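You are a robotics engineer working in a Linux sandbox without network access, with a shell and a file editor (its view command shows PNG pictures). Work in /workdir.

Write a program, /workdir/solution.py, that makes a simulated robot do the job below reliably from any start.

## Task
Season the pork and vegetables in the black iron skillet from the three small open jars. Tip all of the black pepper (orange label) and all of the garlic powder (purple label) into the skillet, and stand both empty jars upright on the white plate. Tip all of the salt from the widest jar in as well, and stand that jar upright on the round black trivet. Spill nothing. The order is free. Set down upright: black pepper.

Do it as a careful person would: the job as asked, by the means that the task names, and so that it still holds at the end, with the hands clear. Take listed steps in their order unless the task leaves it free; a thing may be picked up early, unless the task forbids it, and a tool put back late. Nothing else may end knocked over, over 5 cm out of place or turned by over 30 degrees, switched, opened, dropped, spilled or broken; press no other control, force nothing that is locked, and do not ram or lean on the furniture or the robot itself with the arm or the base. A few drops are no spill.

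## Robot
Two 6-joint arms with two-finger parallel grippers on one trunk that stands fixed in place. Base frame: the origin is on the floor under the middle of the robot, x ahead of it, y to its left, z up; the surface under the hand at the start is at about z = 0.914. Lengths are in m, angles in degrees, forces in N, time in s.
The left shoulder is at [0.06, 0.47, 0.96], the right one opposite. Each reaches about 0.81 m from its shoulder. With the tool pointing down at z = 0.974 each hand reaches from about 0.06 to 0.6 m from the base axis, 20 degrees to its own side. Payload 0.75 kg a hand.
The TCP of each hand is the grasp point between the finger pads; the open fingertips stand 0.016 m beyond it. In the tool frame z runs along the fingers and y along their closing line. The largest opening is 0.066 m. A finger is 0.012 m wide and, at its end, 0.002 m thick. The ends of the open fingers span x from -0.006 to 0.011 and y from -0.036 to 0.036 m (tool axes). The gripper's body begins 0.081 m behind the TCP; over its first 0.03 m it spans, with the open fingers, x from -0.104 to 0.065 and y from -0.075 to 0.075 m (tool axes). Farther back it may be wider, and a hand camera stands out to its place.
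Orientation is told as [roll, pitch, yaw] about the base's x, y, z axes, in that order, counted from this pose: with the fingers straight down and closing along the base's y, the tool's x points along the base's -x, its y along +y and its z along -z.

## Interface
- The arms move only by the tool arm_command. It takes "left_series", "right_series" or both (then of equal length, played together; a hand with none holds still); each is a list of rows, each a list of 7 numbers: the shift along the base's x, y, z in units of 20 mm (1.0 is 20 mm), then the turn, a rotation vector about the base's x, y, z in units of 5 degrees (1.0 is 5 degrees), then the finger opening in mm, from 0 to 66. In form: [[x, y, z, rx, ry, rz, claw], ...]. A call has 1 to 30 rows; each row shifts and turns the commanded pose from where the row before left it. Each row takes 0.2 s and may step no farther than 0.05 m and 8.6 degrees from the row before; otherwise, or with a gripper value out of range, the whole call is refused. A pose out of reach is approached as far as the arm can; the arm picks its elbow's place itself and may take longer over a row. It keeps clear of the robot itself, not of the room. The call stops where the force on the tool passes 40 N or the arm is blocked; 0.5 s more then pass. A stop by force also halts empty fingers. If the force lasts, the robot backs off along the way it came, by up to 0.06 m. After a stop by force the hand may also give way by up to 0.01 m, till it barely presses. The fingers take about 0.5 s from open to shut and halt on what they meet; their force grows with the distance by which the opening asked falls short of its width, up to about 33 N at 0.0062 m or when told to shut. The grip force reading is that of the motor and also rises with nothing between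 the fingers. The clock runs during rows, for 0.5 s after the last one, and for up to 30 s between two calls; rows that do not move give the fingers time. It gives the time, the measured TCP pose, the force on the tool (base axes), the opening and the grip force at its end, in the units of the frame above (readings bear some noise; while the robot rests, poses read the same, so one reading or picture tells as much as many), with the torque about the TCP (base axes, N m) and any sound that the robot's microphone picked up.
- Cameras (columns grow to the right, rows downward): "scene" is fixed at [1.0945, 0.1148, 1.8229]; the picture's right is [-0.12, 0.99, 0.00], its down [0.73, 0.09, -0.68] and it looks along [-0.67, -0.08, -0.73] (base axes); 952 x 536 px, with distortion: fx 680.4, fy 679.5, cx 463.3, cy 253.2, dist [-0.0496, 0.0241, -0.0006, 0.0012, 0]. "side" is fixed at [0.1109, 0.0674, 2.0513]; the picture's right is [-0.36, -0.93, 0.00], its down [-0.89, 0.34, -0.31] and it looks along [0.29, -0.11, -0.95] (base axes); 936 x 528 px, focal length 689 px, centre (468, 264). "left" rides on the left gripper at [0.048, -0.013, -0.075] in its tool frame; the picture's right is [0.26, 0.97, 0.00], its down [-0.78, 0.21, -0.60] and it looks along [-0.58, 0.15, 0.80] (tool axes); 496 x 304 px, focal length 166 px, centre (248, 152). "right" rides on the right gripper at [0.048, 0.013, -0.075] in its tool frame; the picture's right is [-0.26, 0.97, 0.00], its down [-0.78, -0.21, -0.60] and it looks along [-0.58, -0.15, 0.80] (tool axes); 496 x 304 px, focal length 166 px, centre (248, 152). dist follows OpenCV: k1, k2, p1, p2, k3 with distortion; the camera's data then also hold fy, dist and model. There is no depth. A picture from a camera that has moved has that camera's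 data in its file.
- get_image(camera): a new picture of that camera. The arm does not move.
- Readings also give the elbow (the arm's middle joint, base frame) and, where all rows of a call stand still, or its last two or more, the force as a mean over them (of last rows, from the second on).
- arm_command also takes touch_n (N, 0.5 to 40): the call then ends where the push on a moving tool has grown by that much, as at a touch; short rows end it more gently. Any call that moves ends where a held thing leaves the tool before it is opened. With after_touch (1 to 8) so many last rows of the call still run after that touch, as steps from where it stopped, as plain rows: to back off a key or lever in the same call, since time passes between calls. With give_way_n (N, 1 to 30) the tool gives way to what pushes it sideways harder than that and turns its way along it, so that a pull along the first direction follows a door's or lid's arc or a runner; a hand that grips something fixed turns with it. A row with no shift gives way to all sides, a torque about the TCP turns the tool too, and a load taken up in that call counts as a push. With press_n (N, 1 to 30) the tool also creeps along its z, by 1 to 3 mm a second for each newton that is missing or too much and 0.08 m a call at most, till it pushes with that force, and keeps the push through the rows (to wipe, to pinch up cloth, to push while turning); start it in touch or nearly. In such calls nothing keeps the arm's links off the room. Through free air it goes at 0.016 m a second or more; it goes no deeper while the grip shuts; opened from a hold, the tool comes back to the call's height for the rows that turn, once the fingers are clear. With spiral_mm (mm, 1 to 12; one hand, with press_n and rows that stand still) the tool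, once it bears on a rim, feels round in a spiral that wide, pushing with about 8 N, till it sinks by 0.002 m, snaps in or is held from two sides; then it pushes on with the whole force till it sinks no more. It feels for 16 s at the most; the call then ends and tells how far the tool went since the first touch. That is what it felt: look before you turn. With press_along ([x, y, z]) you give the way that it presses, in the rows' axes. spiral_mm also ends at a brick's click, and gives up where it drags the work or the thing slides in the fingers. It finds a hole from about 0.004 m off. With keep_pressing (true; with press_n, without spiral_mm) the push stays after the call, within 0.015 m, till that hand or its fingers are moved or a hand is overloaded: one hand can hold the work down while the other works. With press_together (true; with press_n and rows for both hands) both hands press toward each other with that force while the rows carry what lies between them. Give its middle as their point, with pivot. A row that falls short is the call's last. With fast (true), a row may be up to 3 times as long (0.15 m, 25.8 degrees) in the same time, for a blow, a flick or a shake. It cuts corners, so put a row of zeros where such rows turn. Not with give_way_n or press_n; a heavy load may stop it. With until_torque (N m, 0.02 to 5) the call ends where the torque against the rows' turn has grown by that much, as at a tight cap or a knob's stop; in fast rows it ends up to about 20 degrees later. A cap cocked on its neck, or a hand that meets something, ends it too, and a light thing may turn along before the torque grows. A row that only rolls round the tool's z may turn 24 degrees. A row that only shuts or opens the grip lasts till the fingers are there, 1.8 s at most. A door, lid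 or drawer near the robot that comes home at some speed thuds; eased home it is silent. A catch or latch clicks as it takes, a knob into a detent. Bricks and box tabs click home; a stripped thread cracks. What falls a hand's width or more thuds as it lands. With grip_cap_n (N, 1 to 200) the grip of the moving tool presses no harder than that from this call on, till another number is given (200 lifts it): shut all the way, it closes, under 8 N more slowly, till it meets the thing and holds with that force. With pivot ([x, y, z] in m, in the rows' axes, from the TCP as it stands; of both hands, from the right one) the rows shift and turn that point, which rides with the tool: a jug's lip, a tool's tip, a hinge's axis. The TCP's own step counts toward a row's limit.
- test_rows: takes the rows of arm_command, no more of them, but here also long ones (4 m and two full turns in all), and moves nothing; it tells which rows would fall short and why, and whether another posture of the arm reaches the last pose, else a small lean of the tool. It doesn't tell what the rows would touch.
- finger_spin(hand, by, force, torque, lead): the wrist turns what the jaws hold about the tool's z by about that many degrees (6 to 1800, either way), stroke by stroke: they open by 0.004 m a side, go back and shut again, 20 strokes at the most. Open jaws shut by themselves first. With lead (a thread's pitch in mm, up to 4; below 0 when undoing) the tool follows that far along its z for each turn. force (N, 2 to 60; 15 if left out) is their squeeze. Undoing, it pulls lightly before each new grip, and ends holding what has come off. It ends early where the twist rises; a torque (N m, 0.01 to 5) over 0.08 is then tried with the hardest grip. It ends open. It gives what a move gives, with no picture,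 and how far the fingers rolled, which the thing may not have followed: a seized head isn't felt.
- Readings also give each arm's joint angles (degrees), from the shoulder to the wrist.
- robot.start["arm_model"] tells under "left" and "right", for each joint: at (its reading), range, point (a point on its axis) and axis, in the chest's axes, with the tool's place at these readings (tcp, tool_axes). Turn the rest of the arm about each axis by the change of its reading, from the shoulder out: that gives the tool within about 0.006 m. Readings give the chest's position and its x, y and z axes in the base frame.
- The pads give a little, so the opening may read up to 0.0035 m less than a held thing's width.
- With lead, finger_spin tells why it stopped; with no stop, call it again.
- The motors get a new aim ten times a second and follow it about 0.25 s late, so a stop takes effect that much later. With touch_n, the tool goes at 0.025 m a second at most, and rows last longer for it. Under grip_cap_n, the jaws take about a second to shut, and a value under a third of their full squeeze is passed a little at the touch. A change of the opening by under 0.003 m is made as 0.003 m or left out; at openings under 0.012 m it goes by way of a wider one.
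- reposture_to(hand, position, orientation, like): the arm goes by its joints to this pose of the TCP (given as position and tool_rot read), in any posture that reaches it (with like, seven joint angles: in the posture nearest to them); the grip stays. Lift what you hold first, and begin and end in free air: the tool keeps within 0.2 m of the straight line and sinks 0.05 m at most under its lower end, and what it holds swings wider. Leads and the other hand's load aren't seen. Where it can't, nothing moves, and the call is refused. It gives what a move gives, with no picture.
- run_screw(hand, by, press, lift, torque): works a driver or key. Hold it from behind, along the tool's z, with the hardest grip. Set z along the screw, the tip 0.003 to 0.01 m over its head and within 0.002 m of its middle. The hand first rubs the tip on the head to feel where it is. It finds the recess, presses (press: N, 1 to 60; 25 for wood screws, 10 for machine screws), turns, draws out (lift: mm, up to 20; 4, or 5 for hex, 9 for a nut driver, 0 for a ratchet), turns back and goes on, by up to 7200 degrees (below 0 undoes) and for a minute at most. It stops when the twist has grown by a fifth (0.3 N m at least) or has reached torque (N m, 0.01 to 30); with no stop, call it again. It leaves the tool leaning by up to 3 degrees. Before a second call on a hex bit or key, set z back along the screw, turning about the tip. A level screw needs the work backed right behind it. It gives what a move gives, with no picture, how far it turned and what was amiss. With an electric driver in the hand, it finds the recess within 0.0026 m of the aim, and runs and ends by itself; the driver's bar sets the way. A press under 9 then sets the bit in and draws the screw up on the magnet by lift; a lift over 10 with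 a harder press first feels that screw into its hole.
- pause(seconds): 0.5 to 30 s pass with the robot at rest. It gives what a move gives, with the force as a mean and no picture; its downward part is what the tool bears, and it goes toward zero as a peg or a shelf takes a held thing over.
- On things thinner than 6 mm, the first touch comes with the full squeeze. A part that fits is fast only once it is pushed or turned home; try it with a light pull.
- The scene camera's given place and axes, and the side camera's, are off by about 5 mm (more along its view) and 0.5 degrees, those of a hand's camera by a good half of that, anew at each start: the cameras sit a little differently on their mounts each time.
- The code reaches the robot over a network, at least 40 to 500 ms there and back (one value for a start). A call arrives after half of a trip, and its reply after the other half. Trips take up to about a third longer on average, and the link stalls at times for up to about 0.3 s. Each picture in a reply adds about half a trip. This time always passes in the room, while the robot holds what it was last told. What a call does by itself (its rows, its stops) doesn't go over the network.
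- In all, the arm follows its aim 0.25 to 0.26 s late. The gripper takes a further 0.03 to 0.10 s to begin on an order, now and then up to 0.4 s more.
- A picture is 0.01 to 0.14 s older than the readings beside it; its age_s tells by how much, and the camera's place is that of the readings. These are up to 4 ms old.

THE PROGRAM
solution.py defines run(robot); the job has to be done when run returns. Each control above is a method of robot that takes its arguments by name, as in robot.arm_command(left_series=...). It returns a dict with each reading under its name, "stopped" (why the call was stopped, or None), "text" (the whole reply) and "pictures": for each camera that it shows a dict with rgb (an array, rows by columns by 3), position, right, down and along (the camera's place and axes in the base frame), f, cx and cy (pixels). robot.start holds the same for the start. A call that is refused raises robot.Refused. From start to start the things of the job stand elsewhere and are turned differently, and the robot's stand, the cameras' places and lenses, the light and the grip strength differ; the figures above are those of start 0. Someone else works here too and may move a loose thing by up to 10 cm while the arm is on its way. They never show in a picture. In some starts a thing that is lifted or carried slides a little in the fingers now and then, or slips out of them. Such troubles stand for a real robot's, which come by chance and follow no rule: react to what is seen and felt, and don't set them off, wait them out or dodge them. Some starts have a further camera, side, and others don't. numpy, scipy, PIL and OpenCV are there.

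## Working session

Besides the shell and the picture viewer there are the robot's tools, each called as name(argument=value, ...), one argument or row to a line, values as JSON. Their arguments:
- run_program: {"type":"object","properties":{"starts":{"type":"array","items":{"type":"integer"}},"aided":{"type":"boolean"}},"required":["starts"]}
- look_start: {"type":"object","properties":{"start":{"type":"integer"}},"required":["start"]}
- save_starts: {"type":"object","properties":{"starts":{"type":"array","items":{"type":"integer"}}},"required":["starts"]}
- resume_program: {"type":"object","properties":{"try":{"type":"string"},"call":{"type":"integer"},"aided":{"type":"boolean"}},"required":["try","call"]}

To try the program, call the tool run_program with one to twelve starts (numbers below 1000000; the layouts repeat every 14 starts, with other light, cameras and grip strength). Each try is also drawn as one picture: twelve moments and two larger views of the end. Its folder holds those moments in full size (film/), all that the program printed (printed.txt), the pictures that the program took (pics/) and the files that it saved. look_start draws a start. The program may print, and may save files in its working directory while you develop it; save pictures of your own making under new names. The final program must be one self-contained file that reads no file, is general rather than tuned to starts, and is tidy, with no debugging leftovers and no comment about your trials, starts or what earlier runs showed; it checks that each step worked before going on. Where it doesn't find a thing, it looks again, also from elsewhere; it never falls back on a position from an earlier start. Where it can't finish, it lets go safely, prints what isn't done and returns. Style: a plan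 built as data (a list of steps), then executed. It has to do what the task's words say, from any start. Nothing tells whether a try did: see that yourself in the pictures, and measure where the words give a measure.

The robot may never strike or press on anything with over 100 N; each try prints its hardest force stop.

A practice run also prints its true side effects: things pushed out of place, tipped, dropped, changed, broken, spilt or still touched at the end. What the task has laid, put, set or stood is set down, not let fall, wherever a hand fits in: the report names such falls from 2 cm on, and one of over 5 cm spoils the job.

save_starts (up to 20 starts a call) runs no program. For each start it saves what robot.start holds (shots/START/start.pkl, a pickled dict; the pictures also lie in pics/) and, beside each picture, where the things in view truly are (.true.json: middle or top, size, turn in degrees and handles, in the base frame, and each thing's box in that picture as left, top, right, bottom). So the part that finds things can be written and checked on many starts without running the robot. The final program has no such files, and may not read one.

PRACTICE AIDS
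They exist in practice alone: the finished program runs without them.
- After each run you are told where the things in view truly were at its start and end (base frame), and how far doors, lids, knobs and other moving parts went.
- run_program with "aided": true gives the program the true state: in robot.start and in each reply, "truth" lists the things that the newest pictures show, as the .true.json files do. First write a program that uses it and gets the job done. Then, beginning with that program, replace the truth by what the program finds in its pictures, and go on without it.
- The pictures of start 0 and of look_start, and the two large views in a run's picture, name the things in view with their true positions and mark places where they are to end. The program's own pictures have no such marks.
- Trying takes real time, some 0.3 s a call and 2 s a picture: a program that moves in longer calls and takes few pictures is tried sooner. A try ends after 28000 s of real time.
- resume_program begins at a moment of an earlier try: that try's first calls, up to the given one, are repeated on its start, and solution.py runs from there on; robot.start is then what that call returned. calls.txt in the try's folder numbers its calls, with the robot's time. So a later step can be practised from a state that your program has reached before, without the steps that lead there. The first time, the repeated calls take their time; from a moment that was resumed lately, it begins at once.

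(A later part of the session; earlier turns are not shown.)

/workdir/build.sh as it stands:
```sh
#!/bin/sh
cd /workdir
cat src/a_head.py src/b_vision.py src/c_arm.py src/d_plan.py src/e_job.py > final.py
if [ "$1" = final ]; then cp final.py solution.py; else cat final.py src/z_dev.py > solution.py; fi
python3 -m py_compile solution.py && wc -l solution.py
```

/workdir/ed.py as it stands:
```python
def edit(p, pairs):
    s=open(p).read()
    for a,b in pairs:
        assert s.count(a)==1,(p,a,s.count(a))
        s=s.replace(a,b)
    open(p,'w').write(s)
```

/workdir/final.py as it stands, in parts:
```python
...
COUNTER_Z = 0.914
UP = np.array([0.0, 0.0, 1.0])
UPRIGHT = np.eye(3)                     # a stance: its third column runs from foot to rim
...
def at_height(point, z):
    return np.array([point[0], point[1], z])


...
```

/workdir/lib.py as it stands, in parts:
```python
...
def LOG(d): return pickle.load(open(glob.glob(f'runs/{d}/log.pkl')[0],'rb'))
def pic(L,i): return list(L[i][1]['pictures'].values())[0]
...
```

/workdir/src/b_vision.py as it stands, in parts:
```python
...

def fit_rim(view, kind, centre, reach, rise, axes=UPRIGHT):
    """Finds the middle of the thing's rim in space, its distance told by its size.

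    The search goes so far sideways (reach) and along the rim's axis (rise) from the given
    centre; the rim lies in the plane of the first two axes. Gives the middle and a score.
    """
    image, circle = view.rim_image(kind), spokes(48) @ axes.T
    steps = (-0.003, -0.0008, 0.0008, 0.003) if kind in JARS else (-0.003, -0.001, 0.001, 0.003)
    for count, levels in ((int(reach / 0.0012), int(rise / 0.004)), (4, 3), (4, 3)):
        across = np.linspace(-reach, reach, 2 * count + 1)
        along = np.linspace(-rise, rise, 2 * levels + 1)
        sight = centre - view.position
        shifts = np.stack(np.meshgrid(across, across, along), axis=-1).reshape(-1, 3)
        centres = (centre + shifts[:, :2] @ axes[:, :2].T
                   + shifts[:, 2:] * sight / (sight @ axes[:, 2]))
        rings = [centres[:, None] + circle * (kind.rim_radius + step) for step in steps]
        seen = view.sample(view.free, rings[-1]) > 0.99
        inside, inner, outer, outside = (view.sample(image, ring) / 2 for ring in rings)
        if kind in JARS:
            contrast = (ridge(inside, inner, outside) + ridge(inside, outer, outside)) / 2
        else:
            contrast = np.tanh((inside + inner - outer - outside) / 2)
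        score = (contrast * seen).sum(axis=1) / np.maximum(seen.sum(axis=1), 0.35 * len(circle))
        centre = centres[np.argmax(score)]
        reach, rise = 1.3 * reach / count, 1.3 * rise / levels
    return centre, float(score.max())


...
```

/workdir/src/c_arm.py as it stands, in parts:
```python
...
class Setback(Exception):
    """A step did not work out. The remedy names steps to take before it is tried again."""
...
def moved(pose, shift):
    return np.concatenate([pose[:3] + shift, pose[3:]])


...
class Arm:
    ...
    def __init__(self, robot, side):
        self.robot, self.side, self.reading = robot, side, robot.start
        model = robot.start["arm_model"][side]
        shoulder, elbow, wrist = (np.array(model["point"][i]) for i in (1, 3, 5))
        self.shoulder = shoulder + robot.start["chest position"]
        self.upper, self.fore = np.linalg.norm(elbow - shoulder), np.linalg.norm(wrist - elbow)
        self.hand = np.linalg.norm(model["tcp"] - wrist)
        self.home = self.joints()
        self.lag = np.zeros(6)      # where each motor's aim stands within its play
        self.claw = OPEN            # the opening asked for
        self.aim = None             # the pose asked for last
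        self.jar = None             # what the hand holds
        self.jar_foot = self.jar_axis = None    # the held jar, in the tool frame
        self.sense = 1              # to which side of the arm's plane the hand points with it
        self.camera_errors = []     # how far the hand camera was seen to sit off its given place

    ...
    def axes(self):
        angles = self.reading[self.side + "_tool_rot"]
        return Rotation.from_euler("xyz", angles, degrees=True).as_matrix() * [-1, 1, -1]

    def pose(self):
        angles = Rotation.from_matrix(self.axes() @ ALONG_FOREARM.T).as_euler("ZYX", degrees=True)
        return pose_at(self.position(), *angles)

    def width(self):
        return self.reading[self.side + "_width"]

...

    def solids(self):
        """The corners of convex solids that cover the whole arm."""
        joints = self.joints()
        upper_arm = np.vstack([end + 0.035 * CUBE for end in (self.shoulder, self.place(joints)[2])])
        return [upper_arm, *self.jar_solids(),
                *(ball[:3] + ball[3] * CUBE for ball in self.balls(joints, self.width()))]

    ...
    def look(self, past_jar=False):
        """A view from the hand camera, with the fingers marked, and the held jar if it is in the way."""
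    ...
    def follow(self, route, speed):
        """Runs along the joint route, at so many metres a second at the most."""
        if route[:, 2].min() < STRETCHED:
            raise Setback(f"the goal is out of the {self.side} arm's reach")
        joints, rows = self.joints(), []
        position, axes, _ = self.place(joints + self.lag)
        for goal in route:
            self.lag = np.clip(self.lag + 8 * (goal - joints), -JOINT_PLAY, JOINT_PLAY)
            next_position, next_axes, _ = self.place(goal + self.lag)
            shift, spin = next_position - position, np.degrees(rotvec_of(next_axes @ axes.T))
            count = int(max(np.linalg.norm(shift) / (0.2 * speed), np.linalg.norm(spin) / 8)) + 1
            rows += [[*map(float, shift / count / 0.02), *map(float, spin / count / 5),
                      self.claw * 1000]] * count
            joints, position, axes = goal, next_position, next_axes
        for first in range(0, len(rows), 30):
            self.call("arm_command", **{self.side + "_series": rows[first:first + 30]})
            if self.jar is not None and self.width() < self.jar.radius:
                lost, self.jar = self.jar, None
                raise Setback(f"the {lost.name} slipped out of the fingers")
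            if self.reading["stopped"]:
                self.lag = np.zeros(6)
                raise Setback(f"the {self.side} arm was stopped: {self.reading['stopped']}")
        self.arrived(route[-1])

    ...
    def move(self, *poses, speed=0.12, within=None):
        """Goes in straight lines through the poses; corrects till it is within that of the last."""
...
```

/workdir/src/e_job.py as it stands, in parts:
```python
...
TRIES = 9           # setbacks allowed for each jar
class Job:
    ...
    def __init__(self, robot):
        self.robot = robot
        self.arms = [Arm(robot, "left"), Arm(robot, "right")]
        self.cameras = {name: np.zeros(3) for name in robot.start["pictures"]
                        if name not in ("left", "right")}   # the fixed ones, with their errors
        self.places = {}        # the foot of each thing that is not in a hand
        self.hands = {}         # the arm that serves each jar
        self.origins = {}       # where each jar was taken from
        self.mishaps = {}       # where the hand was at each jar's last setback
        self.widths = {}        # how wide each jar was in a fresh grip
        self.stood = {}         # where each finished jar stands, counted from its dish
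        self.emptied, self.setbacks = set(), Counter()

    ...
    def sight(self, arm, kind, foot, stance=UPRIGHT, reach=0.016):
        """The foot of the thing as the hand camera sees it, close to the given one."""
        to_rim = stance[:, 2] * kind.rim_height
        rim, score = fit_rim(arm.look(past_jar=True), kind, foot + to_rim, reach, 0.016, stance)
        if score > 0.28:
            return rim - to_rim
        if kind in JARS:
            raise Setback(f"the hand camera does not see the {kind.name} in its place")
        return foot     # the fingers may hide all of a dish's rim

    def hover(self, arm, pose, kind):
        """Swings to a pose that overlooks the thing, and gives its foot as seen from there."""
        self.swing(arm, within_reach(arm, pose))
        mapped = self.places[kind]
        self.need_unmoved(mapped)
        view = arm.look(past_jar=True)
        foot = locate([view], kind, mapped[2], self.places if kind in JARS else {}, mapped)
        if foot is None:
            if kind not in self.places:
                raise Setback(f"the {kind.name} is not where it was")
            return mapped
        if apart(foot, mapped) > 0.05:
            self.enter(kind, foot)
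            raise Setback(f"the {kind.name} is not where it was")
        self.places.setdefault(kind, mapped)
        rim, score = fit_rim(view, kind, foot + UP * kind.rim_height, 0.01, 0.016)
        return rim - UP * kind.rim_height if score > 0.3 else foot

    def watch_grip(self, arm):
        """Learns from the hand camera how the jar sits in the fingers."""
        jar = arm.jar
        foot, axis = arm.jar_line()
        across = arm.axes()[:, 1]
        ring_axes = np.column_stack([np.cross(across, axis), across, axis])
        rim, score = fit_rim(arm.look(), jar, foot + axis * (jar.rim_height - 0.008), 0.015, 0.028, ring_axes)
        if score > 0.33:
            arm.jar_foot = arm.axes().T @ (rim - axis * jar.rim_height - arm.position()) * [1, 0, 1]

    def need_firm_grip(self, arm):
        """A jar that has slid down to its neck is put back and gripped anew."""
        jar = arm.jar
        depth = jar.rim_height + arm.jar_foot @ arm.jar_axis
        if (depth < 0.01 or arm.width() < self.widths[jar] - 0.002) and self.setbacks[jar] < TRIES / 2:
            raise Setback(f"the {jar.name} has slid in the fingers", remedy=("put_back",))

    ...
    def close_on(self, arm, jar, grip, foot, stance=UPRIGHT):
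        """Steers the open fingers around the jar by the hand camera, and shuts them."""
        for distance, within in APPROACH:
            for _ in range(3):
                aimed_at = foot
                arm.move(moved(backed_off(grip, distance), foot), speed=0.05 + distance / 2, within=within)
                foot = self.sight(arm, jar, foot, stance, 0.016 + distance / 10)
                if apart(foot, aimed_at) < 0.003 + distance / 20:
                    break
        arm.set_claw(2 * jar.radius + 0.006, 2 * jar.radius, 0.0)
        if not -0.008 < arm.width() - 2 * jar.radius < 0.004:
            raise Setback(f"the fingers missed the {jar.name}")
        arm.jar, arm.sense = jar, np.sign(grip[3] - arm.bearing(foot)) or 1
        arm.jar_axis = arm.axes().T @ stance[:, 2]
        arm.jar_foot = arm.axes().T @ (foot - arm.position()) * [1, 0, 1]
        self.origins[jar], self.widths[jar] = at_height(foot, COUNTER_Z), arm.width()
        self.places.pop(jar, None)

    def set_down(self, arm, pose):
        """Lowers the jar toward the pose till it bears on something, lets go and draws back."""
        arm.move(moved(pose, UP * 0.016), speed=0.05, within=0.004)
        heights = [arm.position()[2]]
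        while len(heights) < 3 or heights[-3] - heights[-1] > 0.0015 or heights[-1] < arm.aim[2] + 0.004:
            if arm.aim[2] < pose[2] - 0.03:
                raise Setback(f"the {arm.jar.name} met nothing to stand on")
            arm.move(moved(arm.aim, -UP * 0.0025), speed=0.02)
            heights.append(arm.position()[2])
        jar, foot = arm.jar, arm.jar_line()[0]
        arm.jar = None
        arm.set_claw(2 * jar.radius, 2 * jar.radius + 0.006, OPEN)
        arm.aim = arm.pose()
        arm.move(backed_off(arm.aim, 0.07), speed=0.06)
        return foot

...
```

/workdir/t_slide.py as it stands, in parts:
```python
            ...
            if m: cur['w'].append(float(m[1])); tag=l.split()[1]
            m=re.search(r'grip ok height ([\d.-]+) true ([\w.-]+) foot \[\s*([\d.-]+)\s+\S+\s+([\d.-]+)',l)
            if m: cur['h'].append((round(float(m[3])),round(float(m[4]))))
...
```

```bash
cd /workdir; sed -n 200,240p runs/015_start13/out.txt | cut -c1-200; for d in runs/008* runs/009* runs/010* runs/013*; do echo $d; grep -E "grip ok" $d/out.txt | cut -c1-100 | tr '\n' ';' | sed 's/      grip ok height//g; s/foot//g' | cut -c1-420; echo; done
```

```text
125 _take/take/need/update_map/fixed_views pic side
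      locate garlic powder jar [ 0.608 -0.22   0.914] err [ 123. -502.    8.]
126 _take/take/hover/swing/follow t392.3 r 30 d [153.7 136.1 -81.8] at [ 0.4524 -0.3352  1.0775] F [-3.3, -2.1, 1.9] w 0.0659 
127 _take/take/hover/swing/follow t395.3 r 12 d [ 32.2  29.8 -16.7] at [ 0.4848 -0.3059  1.0603] F [-4.0, -1.9, 3.1] w 0.0659 
128 _take/take/hover/need_unmoved/update_map/fixed_views pic scene
129 _take/take/hover/need_unmoved/update_map/fixed_views pic side
      locate garlic powder jar [ 0.608 -0.22   0.914] err [ 123. -502.    8.]
130 _take/take/hover/look pic right
      locate salt jar [ 0.5149 -0.2723  0.914 ] err [ 2. -1.  0.]
      fit salt jar s0.75 shift [0.5 0.1 1.7] err [ 2.4 -1.3  1.7]
131 _take/take/close_on/move/follow t403.3 r 5 d [  2.3 -13.2 -45.7] at [ 0.4872 -0.316   1.017 ] F [1.8, 1.3, 7.5] w 0.0659 
132 _take/take/close_on/sight/look pic right
      fit salt jar s0.75 shift [-1.  -1.6  0. ] err [ 1.4 -2.9  1.7]
133 _take/take/close_on/move/follow t404.9 r 2 d [  6.1  11.6 -20.2] at [ 0.4943 -0.3076  0.9971] F [-0.3, -0.8, 5.1] w 0.0659 
134 _take/take/close_on/sight/look pic right
      fit salt jar s0.73 shift [-0.3  0.4 -0.8] err [ 1.1 -2.5  1. ]
135 _take/take/close_on/move/follow t407.6 r 8 d [ 25.1  36.6 -42.2] at [ 0.5149 -0.2718  0.949 ] F [-14.2, -3.5, 1.2] w 0.0659 
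136 _take/take/close_on/sight/look pic right
      fit salt jar s0.72 shift [-1.9  1.5 -1.7] err [-0.8 -1.  -0.8]
137 _take/take/close_on/set_claw t409.8 r 5 d [0. 0. 0.] at [ 0.5165 -0.2697  0.949 ] F [-8.7, -1.3, 0.6] w 0.0503 
138 _take/take/rise/move/follow t413.4 r 15 d [ -3.9  -1.1 138.6] at [ 0.5181 -0.27    1.0656] F [1.7, 0.8, -9.8] w 0.0472 
      TRUE coarse salt jar [0.514, -0.276, 1.044] tilt 3
139 _take/take/watch_grip/look pic right
      fit salt jar s0.42 shift [  0.5 -17.4  24.2] err [  3.  -14.9  43.1]
      grip ok height 19.8 true 62.6 foot [-27.3471   0.       2.7671]
>>> take, salt jar: the salt jar has slid in the fingers
140 put_back/update_map/fixed_views pic scene
141 put_back/update_map/fixed_views pic side
      locate garlic powder jar [ 0.608 -0.22   0.914] err [ 123. -502.    8.]
142 put_back/swing/follow t416.6 r 5 d [  4.7  14.7 -56.7] at [ 0.5205 -0.258   1.0347] F [2.1, -0.2, 5.8] w 0.0472 
      TRUE coarse salt jar [0.517, -0.263, 1.014] tilt 3
143 put_back/move/follow t418.3 r 5 d [  0.4   1.6 -60.9] at [ 0.5202 -0.2554  0.9754] F [4.2, -0.3, 8.4] w 0.0472 
      TRUE coarse salt jar [0.516, -0.259, 0.955] tilt 3
144 put_back/set_down/move/follow t419.7 r 4 d [  2.2  -2.  -25.6] at [ 0.5242 -0.2513  0.9748] F [0.9, -0.2, 26.1] w 0.0468 
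      TRUE coarse salt jar [0.519, -0.256, 0.955] tilt 6
145 put_back/set_down/move/follow t420.9 r 3 d [ -2.2  -5.8 -25.3] at [ 0.5247 -0.2511  0.9736] F [-8.2, -2.6, 38.1] w 0.0468 
146 put_back/set_down/move/follow t421.9 r 3 d [ -2.9  -4.9 -23.6] at [ 0.5243 -0.2509  0.9749] F [-3.3, 1.3, -1.2] w 0.0472 stopped in row 2 (right hand): the force on the tool passed its limit at 40
>>> put_back, salt jar: the right arm was stopped: stopped in row 2 (right hand): the force on the tool passed its limit at 40 N (the readings are from after the stop); the commanded pose is now the m
147 recover/rise/move/follow t424.5 r 10 d [ -0.9  -0.4 107.8] at [ 0.5273 -0.2503  1.0623] F [1.3, 1.4, -9.5] w 0.0472 
      TRUE coarse salt jar [0.523, -0.257, 1.042] tilt 6
148 put_back/update_map/fixed_views pic scene
runs/008_start1

runs/008_start10

runs/008_start11

runs/008_start3

runs/008_start6

runs/008_start7

runs/008_start8

runs/008_start9

runs/009_start12
 34.9 true 36.1  [-23.2521  -0.      26.0807]; 41.9 true 44.6  [-30.1714  -0.      29.4364]; 36.4 true 38.6  [-28.1871  -0.      23.844 ]; 41.2 true 40.4  [-30.6922  -0.      27.9535]; 33.3 true 25.8  [-24.1326  -0.      23.1962]; 34.3 true 28.5  [-26.5634  -0.      22.448 ];

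runs/009_start13
 42.1 true 46.4  [-30.2613   0.      29.4883]; 43.0 true 45.4  [-30.8078   0.      30.3266]; 43.1 true 46.0  [-31.1728   0.      30.0344]; 39.3 true 42.9  [-30.4033   0.      25.7818]; 39.3 true 44.7  [-30.4033   0.      25.7818]; 43.9 true 39.1  [-28.4916  -0.      33.4078]; 36.7 true 38.0  [-26.552   -0.      25.5809];

runs/009_start14
 40.5 true 41.0  [-30.9276   0.      26.7539]; 41.2 true 41.5  [-31.7315   0.      27.0638]; 34.3 true 34.2  [-26.202    0.      22.8007]; 35.8 true 35.9  [-27.5422  -0.      23.6659]; 34.5 true 39.7  [-22.6482  -0.      25.9977]; 34.5 true 39.9  [-22.6871   0.      25.97  ];

runs/009_start16
 39.8 true 43.7  [-28.0012  -0.      28.4453]; 40.8 true 46.0  [-29.2399  -0.      28.6845]; 34.2 true 37.3  [-25.0964  -0.      23.6592]; 37.5 true 40.2  [-27.0369  -0.      26.2695]; 27.2 true 16.0  [-18.0322  -0.      20.3562]; 28.2 true 19.3  [-18.5576  -0.      21.2066];

runs/010_start1005
 43.4 true 46.7  [-30.6724  -0.      30.9029]; 51.4 true 45.6  [-38.0559   0.      35.1374]; 39.3 true 42.4  [-28.9959  -0.      26.9746]; 38.6 true 41.6  [-28.6202  -0.      26.332 ]; 42.3 true 36.1  [-27.0993  -0.      32.4639]; 37.5 true 37.3  [-26.5708   0.      26.6594];

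runs/010_start142
 35.5 true 34.2  [-26.3467  -0.      24.2318]; 33.8 true 32.8  [-24.63    -0.      23.4132]; 33.7 true 24.6  [-24.1104  -0.      23.7733]; 36.7 true 30.8  [-27.6066   0.      24.7733];

runs/010_start2019
 29.0 true 25.1  [-21.544    0.      19.7295]; 34.7 true 31.2  [-25.4947  -0.      23.8985]; 33.1 true 30.0  [-23.0248   0.      23.8974]; 36.1 true 33.8  [-25.5484  -0.      25.7182]; 38.3 true 35.0  [-25.6588  -0.      28.4639]; 35.3 true 38.0  [-26.0765  -0.      24.174 ];

runs/010_start250003
 37.2 true 32.9  [-24.8964   0.      27.665 ]; 38.2 true 35.1  [-25.5736   0.      28.3787]; 35.2 true 33.5  [-23.244    0.      26.4876]; 38.2 true 34.8  [-24.1772   0.      29.6124]; 39.0 true 40.2  [-25.2909  -0.      29.6243]; 35.9 true 40.8  [-25.3332   0.      25.6375];

runs/010_start27
 38.0 true 37.7  [-27.9182   0.      26.1431]; 39.0 true 38.2  [-28.3461   0.      27.0705]; 38.3 true 37.0  [-25.4867  -0.      28.5525]; 39.0 true 38.0  [-25.8979  -0.      29.1774]; 35.6 true 38.8  [-25.7418  -0.      24.8279]; 35.6 true 40.2  [-25.6175  -0.      24.9519];

runs/010_start30002
 39.4 true 42.4  [-26.6257   0.      29.0975]; 41.7 true 44.2  [-27.8674   0.      31.0179]; 39.0 true 42.7  [-28.7144   0.      26.8255]; 46.0 true 49.1  [-34.5844  -0.      31.049 ]; 43.5 true 42.5  [-28.3079  -0.      32.9697]; 37.2 true 42.9  [-28.2247   0.      24.8772];

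runs/010_start41207
 37.8 true 37.9  [-27.1586   0.      26.5264]; 39.5 true 39.8  [-28.2429   0.      27.8816]; 32.3 true 32.7  [-25.2271   0.      20.8793]; 34.0 true 35.3  [-26.6636  -0.      21.9356]; 37.5 true 46.0  [-27.1249   0.      26.1105]; 37.5 true 48.7  [-28.8818   0.      24.6259];

runs/010_start480011
 37.1 true 41.2  [-25.4306  -0.      27.1309]; 38.8 true 42.1  [-26.1806  -0.      28.7504]; 36.0 true 40.0  [-27.9469  -0.      23.5061]; 37.0 true 39.9  [-28.8608  -0.      24.0178]; 32.8 true 30.7  [-23.2545   0.      23.3061]; 33.6 true 32.1  [-25.0326   0.      22.7829];

runs/010_start612345
 42.1 true 43.5  [-29.7646  -0.      29.9318]; 40.6 true 41.0  [-28.1687  -0.      29.3062]; 40.4 true 41.7  [-26.8957  -0.      30.1143]; 41.1 true 42.5  [-26.8159  -0.      31.178 ]; 38.3 true 41.1  [-26.6297  -0.      27.6826]; 38.3 true 41.8  [-26.6312  -0.      27.6979];

runs/010_start830018
 39.1 true 40.2  [-28.5105   0.      27.0828]; 41.4 true 41.7  [-30.2896   0.      28.5535]; 39.0 true 39.2  [-29.1483  -0.      26.4682]; 40.5 true 40.4  [-30.2595  -0.      27.5237]; 37.7 true 47.0  [-27.1159  -0.      26.4769]; 39.4 true 45.6  [-27.8403  -0.      28.1386];

runs/013_start1
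 38.9 true 43.6  [-27.3864   0.      27.8143]; 39.9 true 43.2  [-27.6613   0.      28.8642]; 34.2 true 38.1  [-23.3115   0.      25.1509]; 35.2 true 38.0  [-23.5876   0.      26.1814]; 28.0 true 32.7  [-22.7594  -0.      17.5247]; 36.0 true 32.2  [-25.8718  -0.      25.3503];

runs/013_start142
 35.1 true 34.8  [-26.4592  -0.      23.6812]; 39.9 true 39.2  [-29.2972  -0.      27.4995]; 37.3 true 35.5  [-27.2751  -0.      25.8171]; 35.6 true 34.5  [-25.7017  -0.      24.8676]; 31.3 true 22.8  [-22.5154  -0.      22.0022]; 33.6 true 28.0  [-23.5159  -0.      24.121 ];

runs/013_start480011
 31.2 true 35.0  [-21.7765  -0.      22.4949]; 35.2 true 38.5  [-24.4     -0.      25.5087]; 37.0 true 41.4  [-28.9342  -0.      23.8967]; 38.7 true 41.6  [-29.7634  -0.      25.4769]; 38.6 true 29.6  [-22.2584  -0.      31.6553]; 33.6 true 31.7  [-23.5044   0.      24.1111];
```

```bash
cd /workdir; python3 - <<'E'
from lib import *
L=LOG('015_start13')
ims=[]
for i in (136,139):
    im=np.asarray(pic(L,i)['rgb'],np.uint8); ims.append(cv2.resize(im,None,fx=2,fy=2,interpolation=cv2.INTER_CUBIC))
cv2.imwrite('v/m.png',np.hstack(ims)[...,::-1])
E
```

```text
(no output)
```

View /workdir/v/m.png

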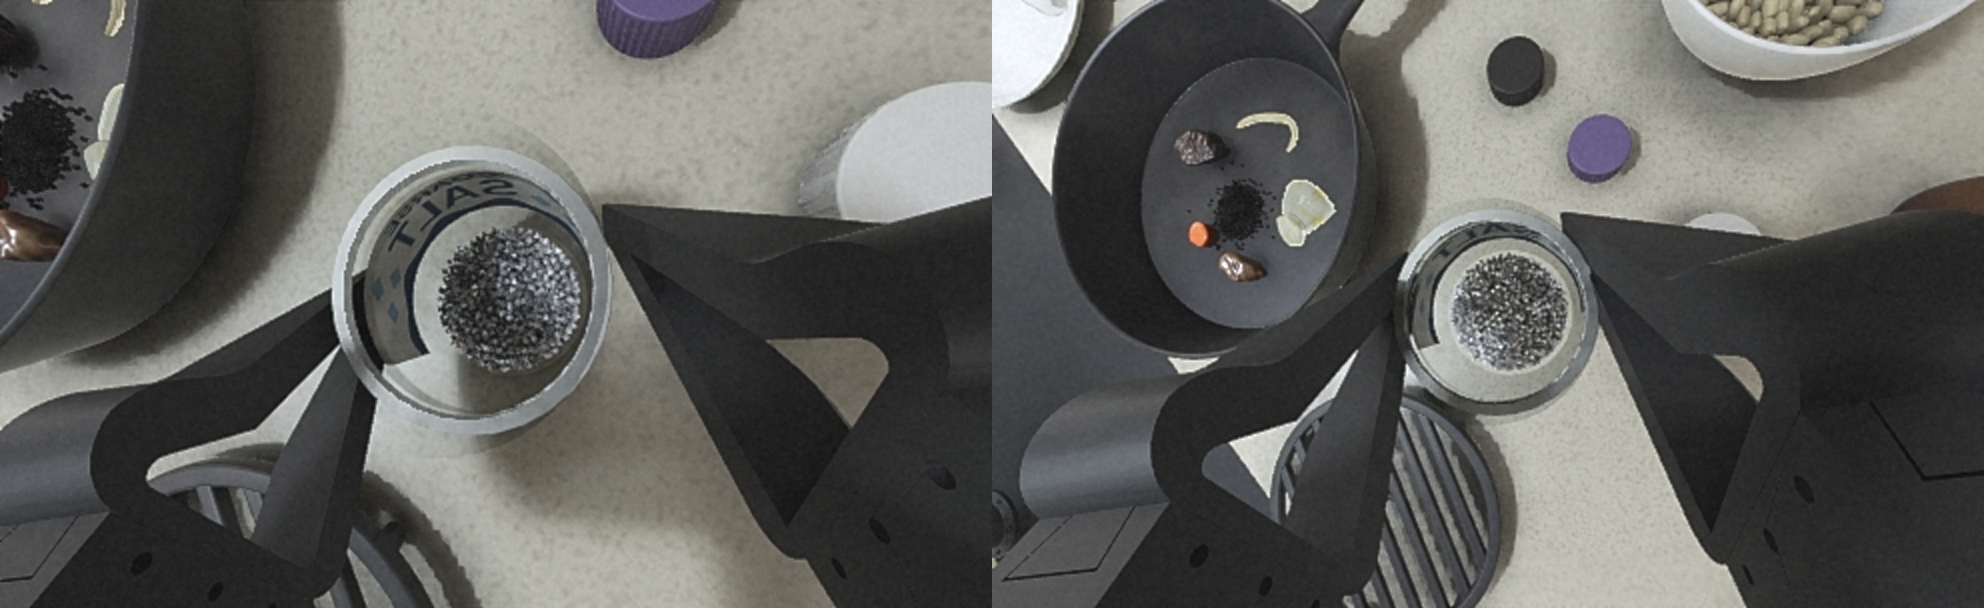

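```bash
cd /workdir; cp -r src src_bak_0633; python3 - <<'E'
from ed import edit
edit('src/b_vision.py',[
('''def fit_rim(view, kind, centre, reach, rise, axes=UPRIGHT):
    """Finds the middle of the thing's rim in space, its distance told by its size.

    The search goes so far sideways (reach) and along the rim's axis (rise) from the given
    centre; the rim lies in the plane of the first two axes. Gives the middle and a score.
    """''','''def fit_rim(view, kind, centre, reach, axes=UPRIGHT):
    """Finds the middle of the thing's rim in space, its distance told by its size.

    The rim lies in the plane of the first two axes; the reach tells how far the search
    goes from the given centre along each of the three. Gives the middle and a score.
    """'''),
('''    for count, levels in ((int(reach / 0.0012), int(rise / 0.004)), (4, 3), (4, 3)):
        across = np.linspace(-reach, reach, 2 * count + 1)
        along = np.linspace(-rise, rise, 2 * levels + 1)
        sight = centre - view.position
        shifts = np.stack(np.meshgrid(across, across, along), axis=-1).reshape(-1, 3)
''','''    for counts in (np.divide(reach, (0.0012, 0.0012, 0.004)).astype(int), (4, 4, 3), (4, 4, 3)):
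        spans = [np.linspace(-far, far, 2 * count + 1) for far, count in zip(reach, counts)]
        shifts = np.stack(np.meshgrid(*spans), axis=-1).reshape(-1, 3)
        sight = centre - view.position
'''),
('''        reach, rise = 1.3 * reach / count, 1.3 * rise / levels
''','''        reach = 1.3 * np.divide(reach, counts)
'''),
])
edit('src/c_arm.py',[
('''        self.jar_foot = self.jar_axis = None    # the held jar, in the tool frame
''','''        self.jar_foot = self.jar_axis = None    # the held jar, in the tool frame
        self.jar_width = None       # the opening at which it was gripped
'''),
('''    def solids(self):
''','''    def holds_neck(self):
        """The opening shrinks when the held jar slides down till its ring rests on the fingers."""
        return self.width() < self.jar_width - 0.002

    def feel_jar(self):
        """Learns from the opening whether the held jar is gone or hangs by its neck."""
        if self.width() < self.jar.radius:
            lost, self.jar = self.jar, None
            raise Setback(f"the {lost.name} slipped out of the fingers")
        if self.holds_neck():
            self.jar_foot = (0.003 - self.jar.rim_height) * self.jar_axis

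    def solids(self):
'''),
('''            if self.jar is not None and self.width() < self.jar.radius:
                lost, self.jar = self.jar, None
                raise Setback(f"the {lost.name} slipped out of the fingers")
''','''            if self.jar is not None:
                self.feel_jar()
'''),
])
edit('src/e_job.py',[
('''        self.widths = {}        # how wide each jar was in a fresh grip
''',''),
('''        rim, score = fit_rim(arm.look(past_jar=True), kind, foot + to_rim, reach, 0.016, stance)
        if score > 0.28:
''','''        rim, score = fit_rim(arm.look(past_jar=True), kind, foot + to_rim, (reach, reach, 0.016), stance)
        if score > 0.28 and rim[2] - to_rim[2] > COUNTER_Z - 0.025:
'''),
('''fit_rim(view, kind, foot + UP * kind.rim_height, 0.01, 0.016)''','''fit_rim(view, kind, foot + UP * kind.rim_height, (0.01, 0.01, 0.016))'''),
('''        rim, score = fit_rim(arm.look(), jar, foot + axis * (jar.rim_height - 0.008), 0.015, 0.028, ring_axes)
        if score > 0.33:
''','''        rim, score = fit_rim(arm.look(), jar, foot + axis * (jar.rim_height - 0.008),
                             (0.015, 0.004, 0.02), ring_axes)
        if score > 0.33 and not arm.holds_neck():
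'''),
('''        if (depth < 0.01 or arm.width() < self.widths[jar] - 0.002) and self.setbacks[jar] < TRIES / 2:
''','''        if depth < 0.01 and self.setbacks[jar] < TRIES / 2:
'''),
('''        self.origins[jar], self.widths[jar] = at_height(foot, COUNTER_Z), arm.width()
''','''        arm.jar_width = arm.width()
        self.origins[jar] = at_height(foot, COUNTER_Z)
'''),
('''        arm.move(moved(pose, UP * 0.016), speed=0.05, within=0.004)
''','''        arm.move(moved(pose, UP * 0.022), speed=0.05)
'''),
('''            if arm.aim[2] < pose[2] - 0.03:
''','''            if arm.aim[2] < pose[2] - 0.04:
'''),
('''            arm.move(moved(arm.aim, -UP * 0.0025), speed=0.02)
''','''            goal = np.clip(arm.aim[2] - 0.0025, heights[-1] - 0.0075, heights[-1] - 0.001)
            arm.move(moved(arm.aim, UP * (goal - arm.aim[2])), speed=0.02)
'''),
])
E
./build.sh; grep -n "set_down" runs/013_start1/out.txt | cut -c1-170
```

```text
1294 solution.py
67:44 stand/set_down/move/follow t88.0 l 3 d [ -0.8   5.8 -25.2] at [0.5861 0.2971 0.979 ] F [1.8, 0.4, 4.2] w 0.0374 
69:45 stand/set_down/move/follow t89.0 l 2 d [-1.5 -2.7 -3.9] at [0.5845 0.2956 0.9741] F [1.2, 1.0, 4.4] w 0.0374 
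71:46 stand/set_down/move/follow t89.9 l 1 d [ 1.6  2.1 -0.9] at [0.5844 0.2964 0.9712] F [-3.7, -0.4, 3.3] w 0.0374 
73:47 stand/set_down/move/follow t90.7 l 1 d [ 1.  -0.4 -0.8] at [0.586  0.2959 0.9717] F [2.5, -1.3, 5.2] w 0.0374 
75:48 stand/set_down/move/follow t91.7 l 2 d [-1.2 -1.2 -3.8] at [0.5858 0.296  0.9687] F [-2.2, 0.0, 2.5] w 0.0374 
77:49 stand/set_down/move/follow t92.6 l 1 d [-0.8 -0.2 -3.6] at [0.5852 0.2965 0.9649] F [0.4, 0.1, 4.0] w 0.0374 
79:50 stand/set_down/move/follow t93.4 l 1 d [ 0.8  1.1 -1.7] at [0.5858 0.2959 0.9633] F [2.4, -1.1, 5.1] w 0.0374 
80:51 stand/set_down/move/follow t94.2 l 1 d [-0.5  0.3 -2.9] at [0.5853 0.2958 0.962 ] F [-1.7, 0.1, 6.3] w 0.0374 
82:52 stand/set_down/move/follow t95.2 l 2 d [-0.   0.3 -4.1] at [0.5864 0.2958 0.962 ] F [2.9, 0.3, 11.2] w 0.0374 
83:53 stand/set_down/set_claw t97.3 l 5 d [0. 0. 0.] at [0.5849 0.2971 0.9555] F [-1.9, 0.8, 2.8] w 0.0661 
84:54 stand/set_down/move/follow t99.7 l 9 d [-37.   28.1  71.8] at [0.552  0.3237 1.0127] F [17.0, -3.2, -1.5] w 0.0661 
152:98 stand/set_down/move/follow t169.9 l 3 d [  0.8   4.9 -24.7] at [0.5161 0.3142 0.9733] F [1.8, -1.0, 6.1] w 0.0378 
154:99 stand/set_down/move/follow t170.7 l 1 d [-0.  -2.6 -2.6] at [0.5171 0.314  0.9704] F [2.1, 0.2, 5.8] w 0.0378 
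156:100 stand/set_down/move/follow t171.6 l 1 d [-0.4 -0.5 -2.2] at [0.5168 0.3131 0.9683] F [1.6, 0.0, 6.9] w 0.0378 
158:101 stand/set_down/move/follow t172.4 l 1 d [ 0.6  2.3 -2.6] at [0.5165 0.3131 0.9656] F [1.0, -0.6, 6.3] w 0.0378 
160:102 stand/set_down/move/follow t173.5 l 1 d [ 0.2  0.4 -2.4] at [0.5162 0.3148 0.961 ] F [-8.0, 2.1, 0.6] w 0.0378 
162:103 stand/set_down/move/follow t174.6 l 1 d [-0.1 -3.2 -0.3] at [0.5159 0.3131 0.9608] F [-3.2, 1.6, 3.5] w 0.0378 
164:104 stand/set_down/move/follow t175.4 l 1 d [ 1.5  2.3 -2.6] at [0.518  0.3122 0.9606] F [1.4, -0.5, 6.2] w 0.0378 
166:105 stand/set_down/move/follow t176.4 l 2 d [-1.3  1.3 -4.8] at [0.5175 0.3139 0.9572] F [-3.0, -0.8, 5.7] w 0.0378 
168:106 stand/set_down/move/follow t177.5 l 2 d [-1.5 -2.3 -4. ] at [0.5178 0.3135 0.957 ] F [4.1, 0.7, 10.1] w 0.0378 
169:107 stand/set_down/move/follow t178.5 l 2 d [-1.2 -0.  -6.2] at [0.5182 0.3132 0.9568] F [4.4, 2.7, 15.8] w 0.0378 
170:108 stand/set_down/set_claw t181.2 l 5 d [0. 0. 0.] at [0.518  0.3128 0.9572] F [3.8, -1.8, 2.2] w 0.0658 
171:109 stand/set_down/move/follow t183.6 l 9 d [-36.2  30.2  69.2] at [0.4821 0.3408 1.002 ] F [14.9, -3.8, -1.7] w 0.0658 
241:155 stand/set_down/move/follow t267.9 r 3 d [  0.7 -10.2 -20.1] at [ 0.5516 -0.2973  0.9838] F [2.2, 3.0, 6.5] w 0.0504 
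243:156 stand/set_down/move/follow t268.7 r 1 d [ 0.6 -0.5 -2.3] at [ 0.5523 -0.2977  0.982 ] F [1.5, 2.7, 6.0] w 0.0504 
245:157 stand/set_down/move/follow t269.5 r 1 d [-0.5  0.3 -3.2] at [ 0.5521 -0.2974  0.979 ] F [0.7, 3.5, 5.8] w 0.0504 
247:158 stand/set_down/move/follow t270.6 r 2 d [4.  1.5 4.6] at [ 0.5534 -0.2974  0.9779] F [-15.8, -8.1, -3.9] w 0.0504 
249:159 stand/set_down/move/follow t272.0 r 4 d [ -5.6  -0.7 -10.6] at [ 0.5511 -0.299   0.9723] F [3.2, 1.1, 5.4] w 0.0504 
251:160 stand/set_down/move/follow t272.8 r 1 d [ 1.1  1.2 -0.8] at [ 0.5521 -0.2984  0.9721] F [2.5, 0.7, 5.7] w 0.0504 
252:161 stand/set_down/move/follow t273.7 r 1 d [ 0.1  0.6 -3.1] at [ 0.5524 -0.2973  0.9687] F [1.9, 0.6, 5.9] w 0.0504 
254:162 stand/set_down/move/follow t274.5 r 1 d [ 0.5 -2.5 -2.1] at [ 0.5517 -0.2973  0.9659] F [2.2, 3.2, 7.0] w 0.0504 
256:163 stand/set_down/move/follow t275.3 r 1 d [ 0.4 -0.1 -1.9] at [ 0.5524 -0.2977  0.9641] F [0.5, 1.7, 5.3] w 0.0504 
257:164 stand/set_down/move/follow t276.1 r 1 d [-0.8  1.5 -2.5] at [ 0.5529 -0.2984  0.9638] F [2.3, 1.1, 7.5] w 0.0504 
259:165 stand/set_down/move/follow t277.2 r 2 d [-0.8  0.6 -4.7] at [ 0.5537 -0.2981  0.9635] F [2.4, 2.3, 10.4] w 0.0504 
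260:166 stand/set_down/set_claw t279.1 r 5 d [0. 0. 0.] at [ 0.5522 -0.2968  0.9577] F [0.1, 0.7, 4.1] w 0.0661 
261:167 stand/set_down/move/follow t281.5 r 9 d [-46.2  -1.   70.9] at [ 0.5098 -0.2972  1.0135] F [16.2, 6.9, -0.5] w 0.0661 
```

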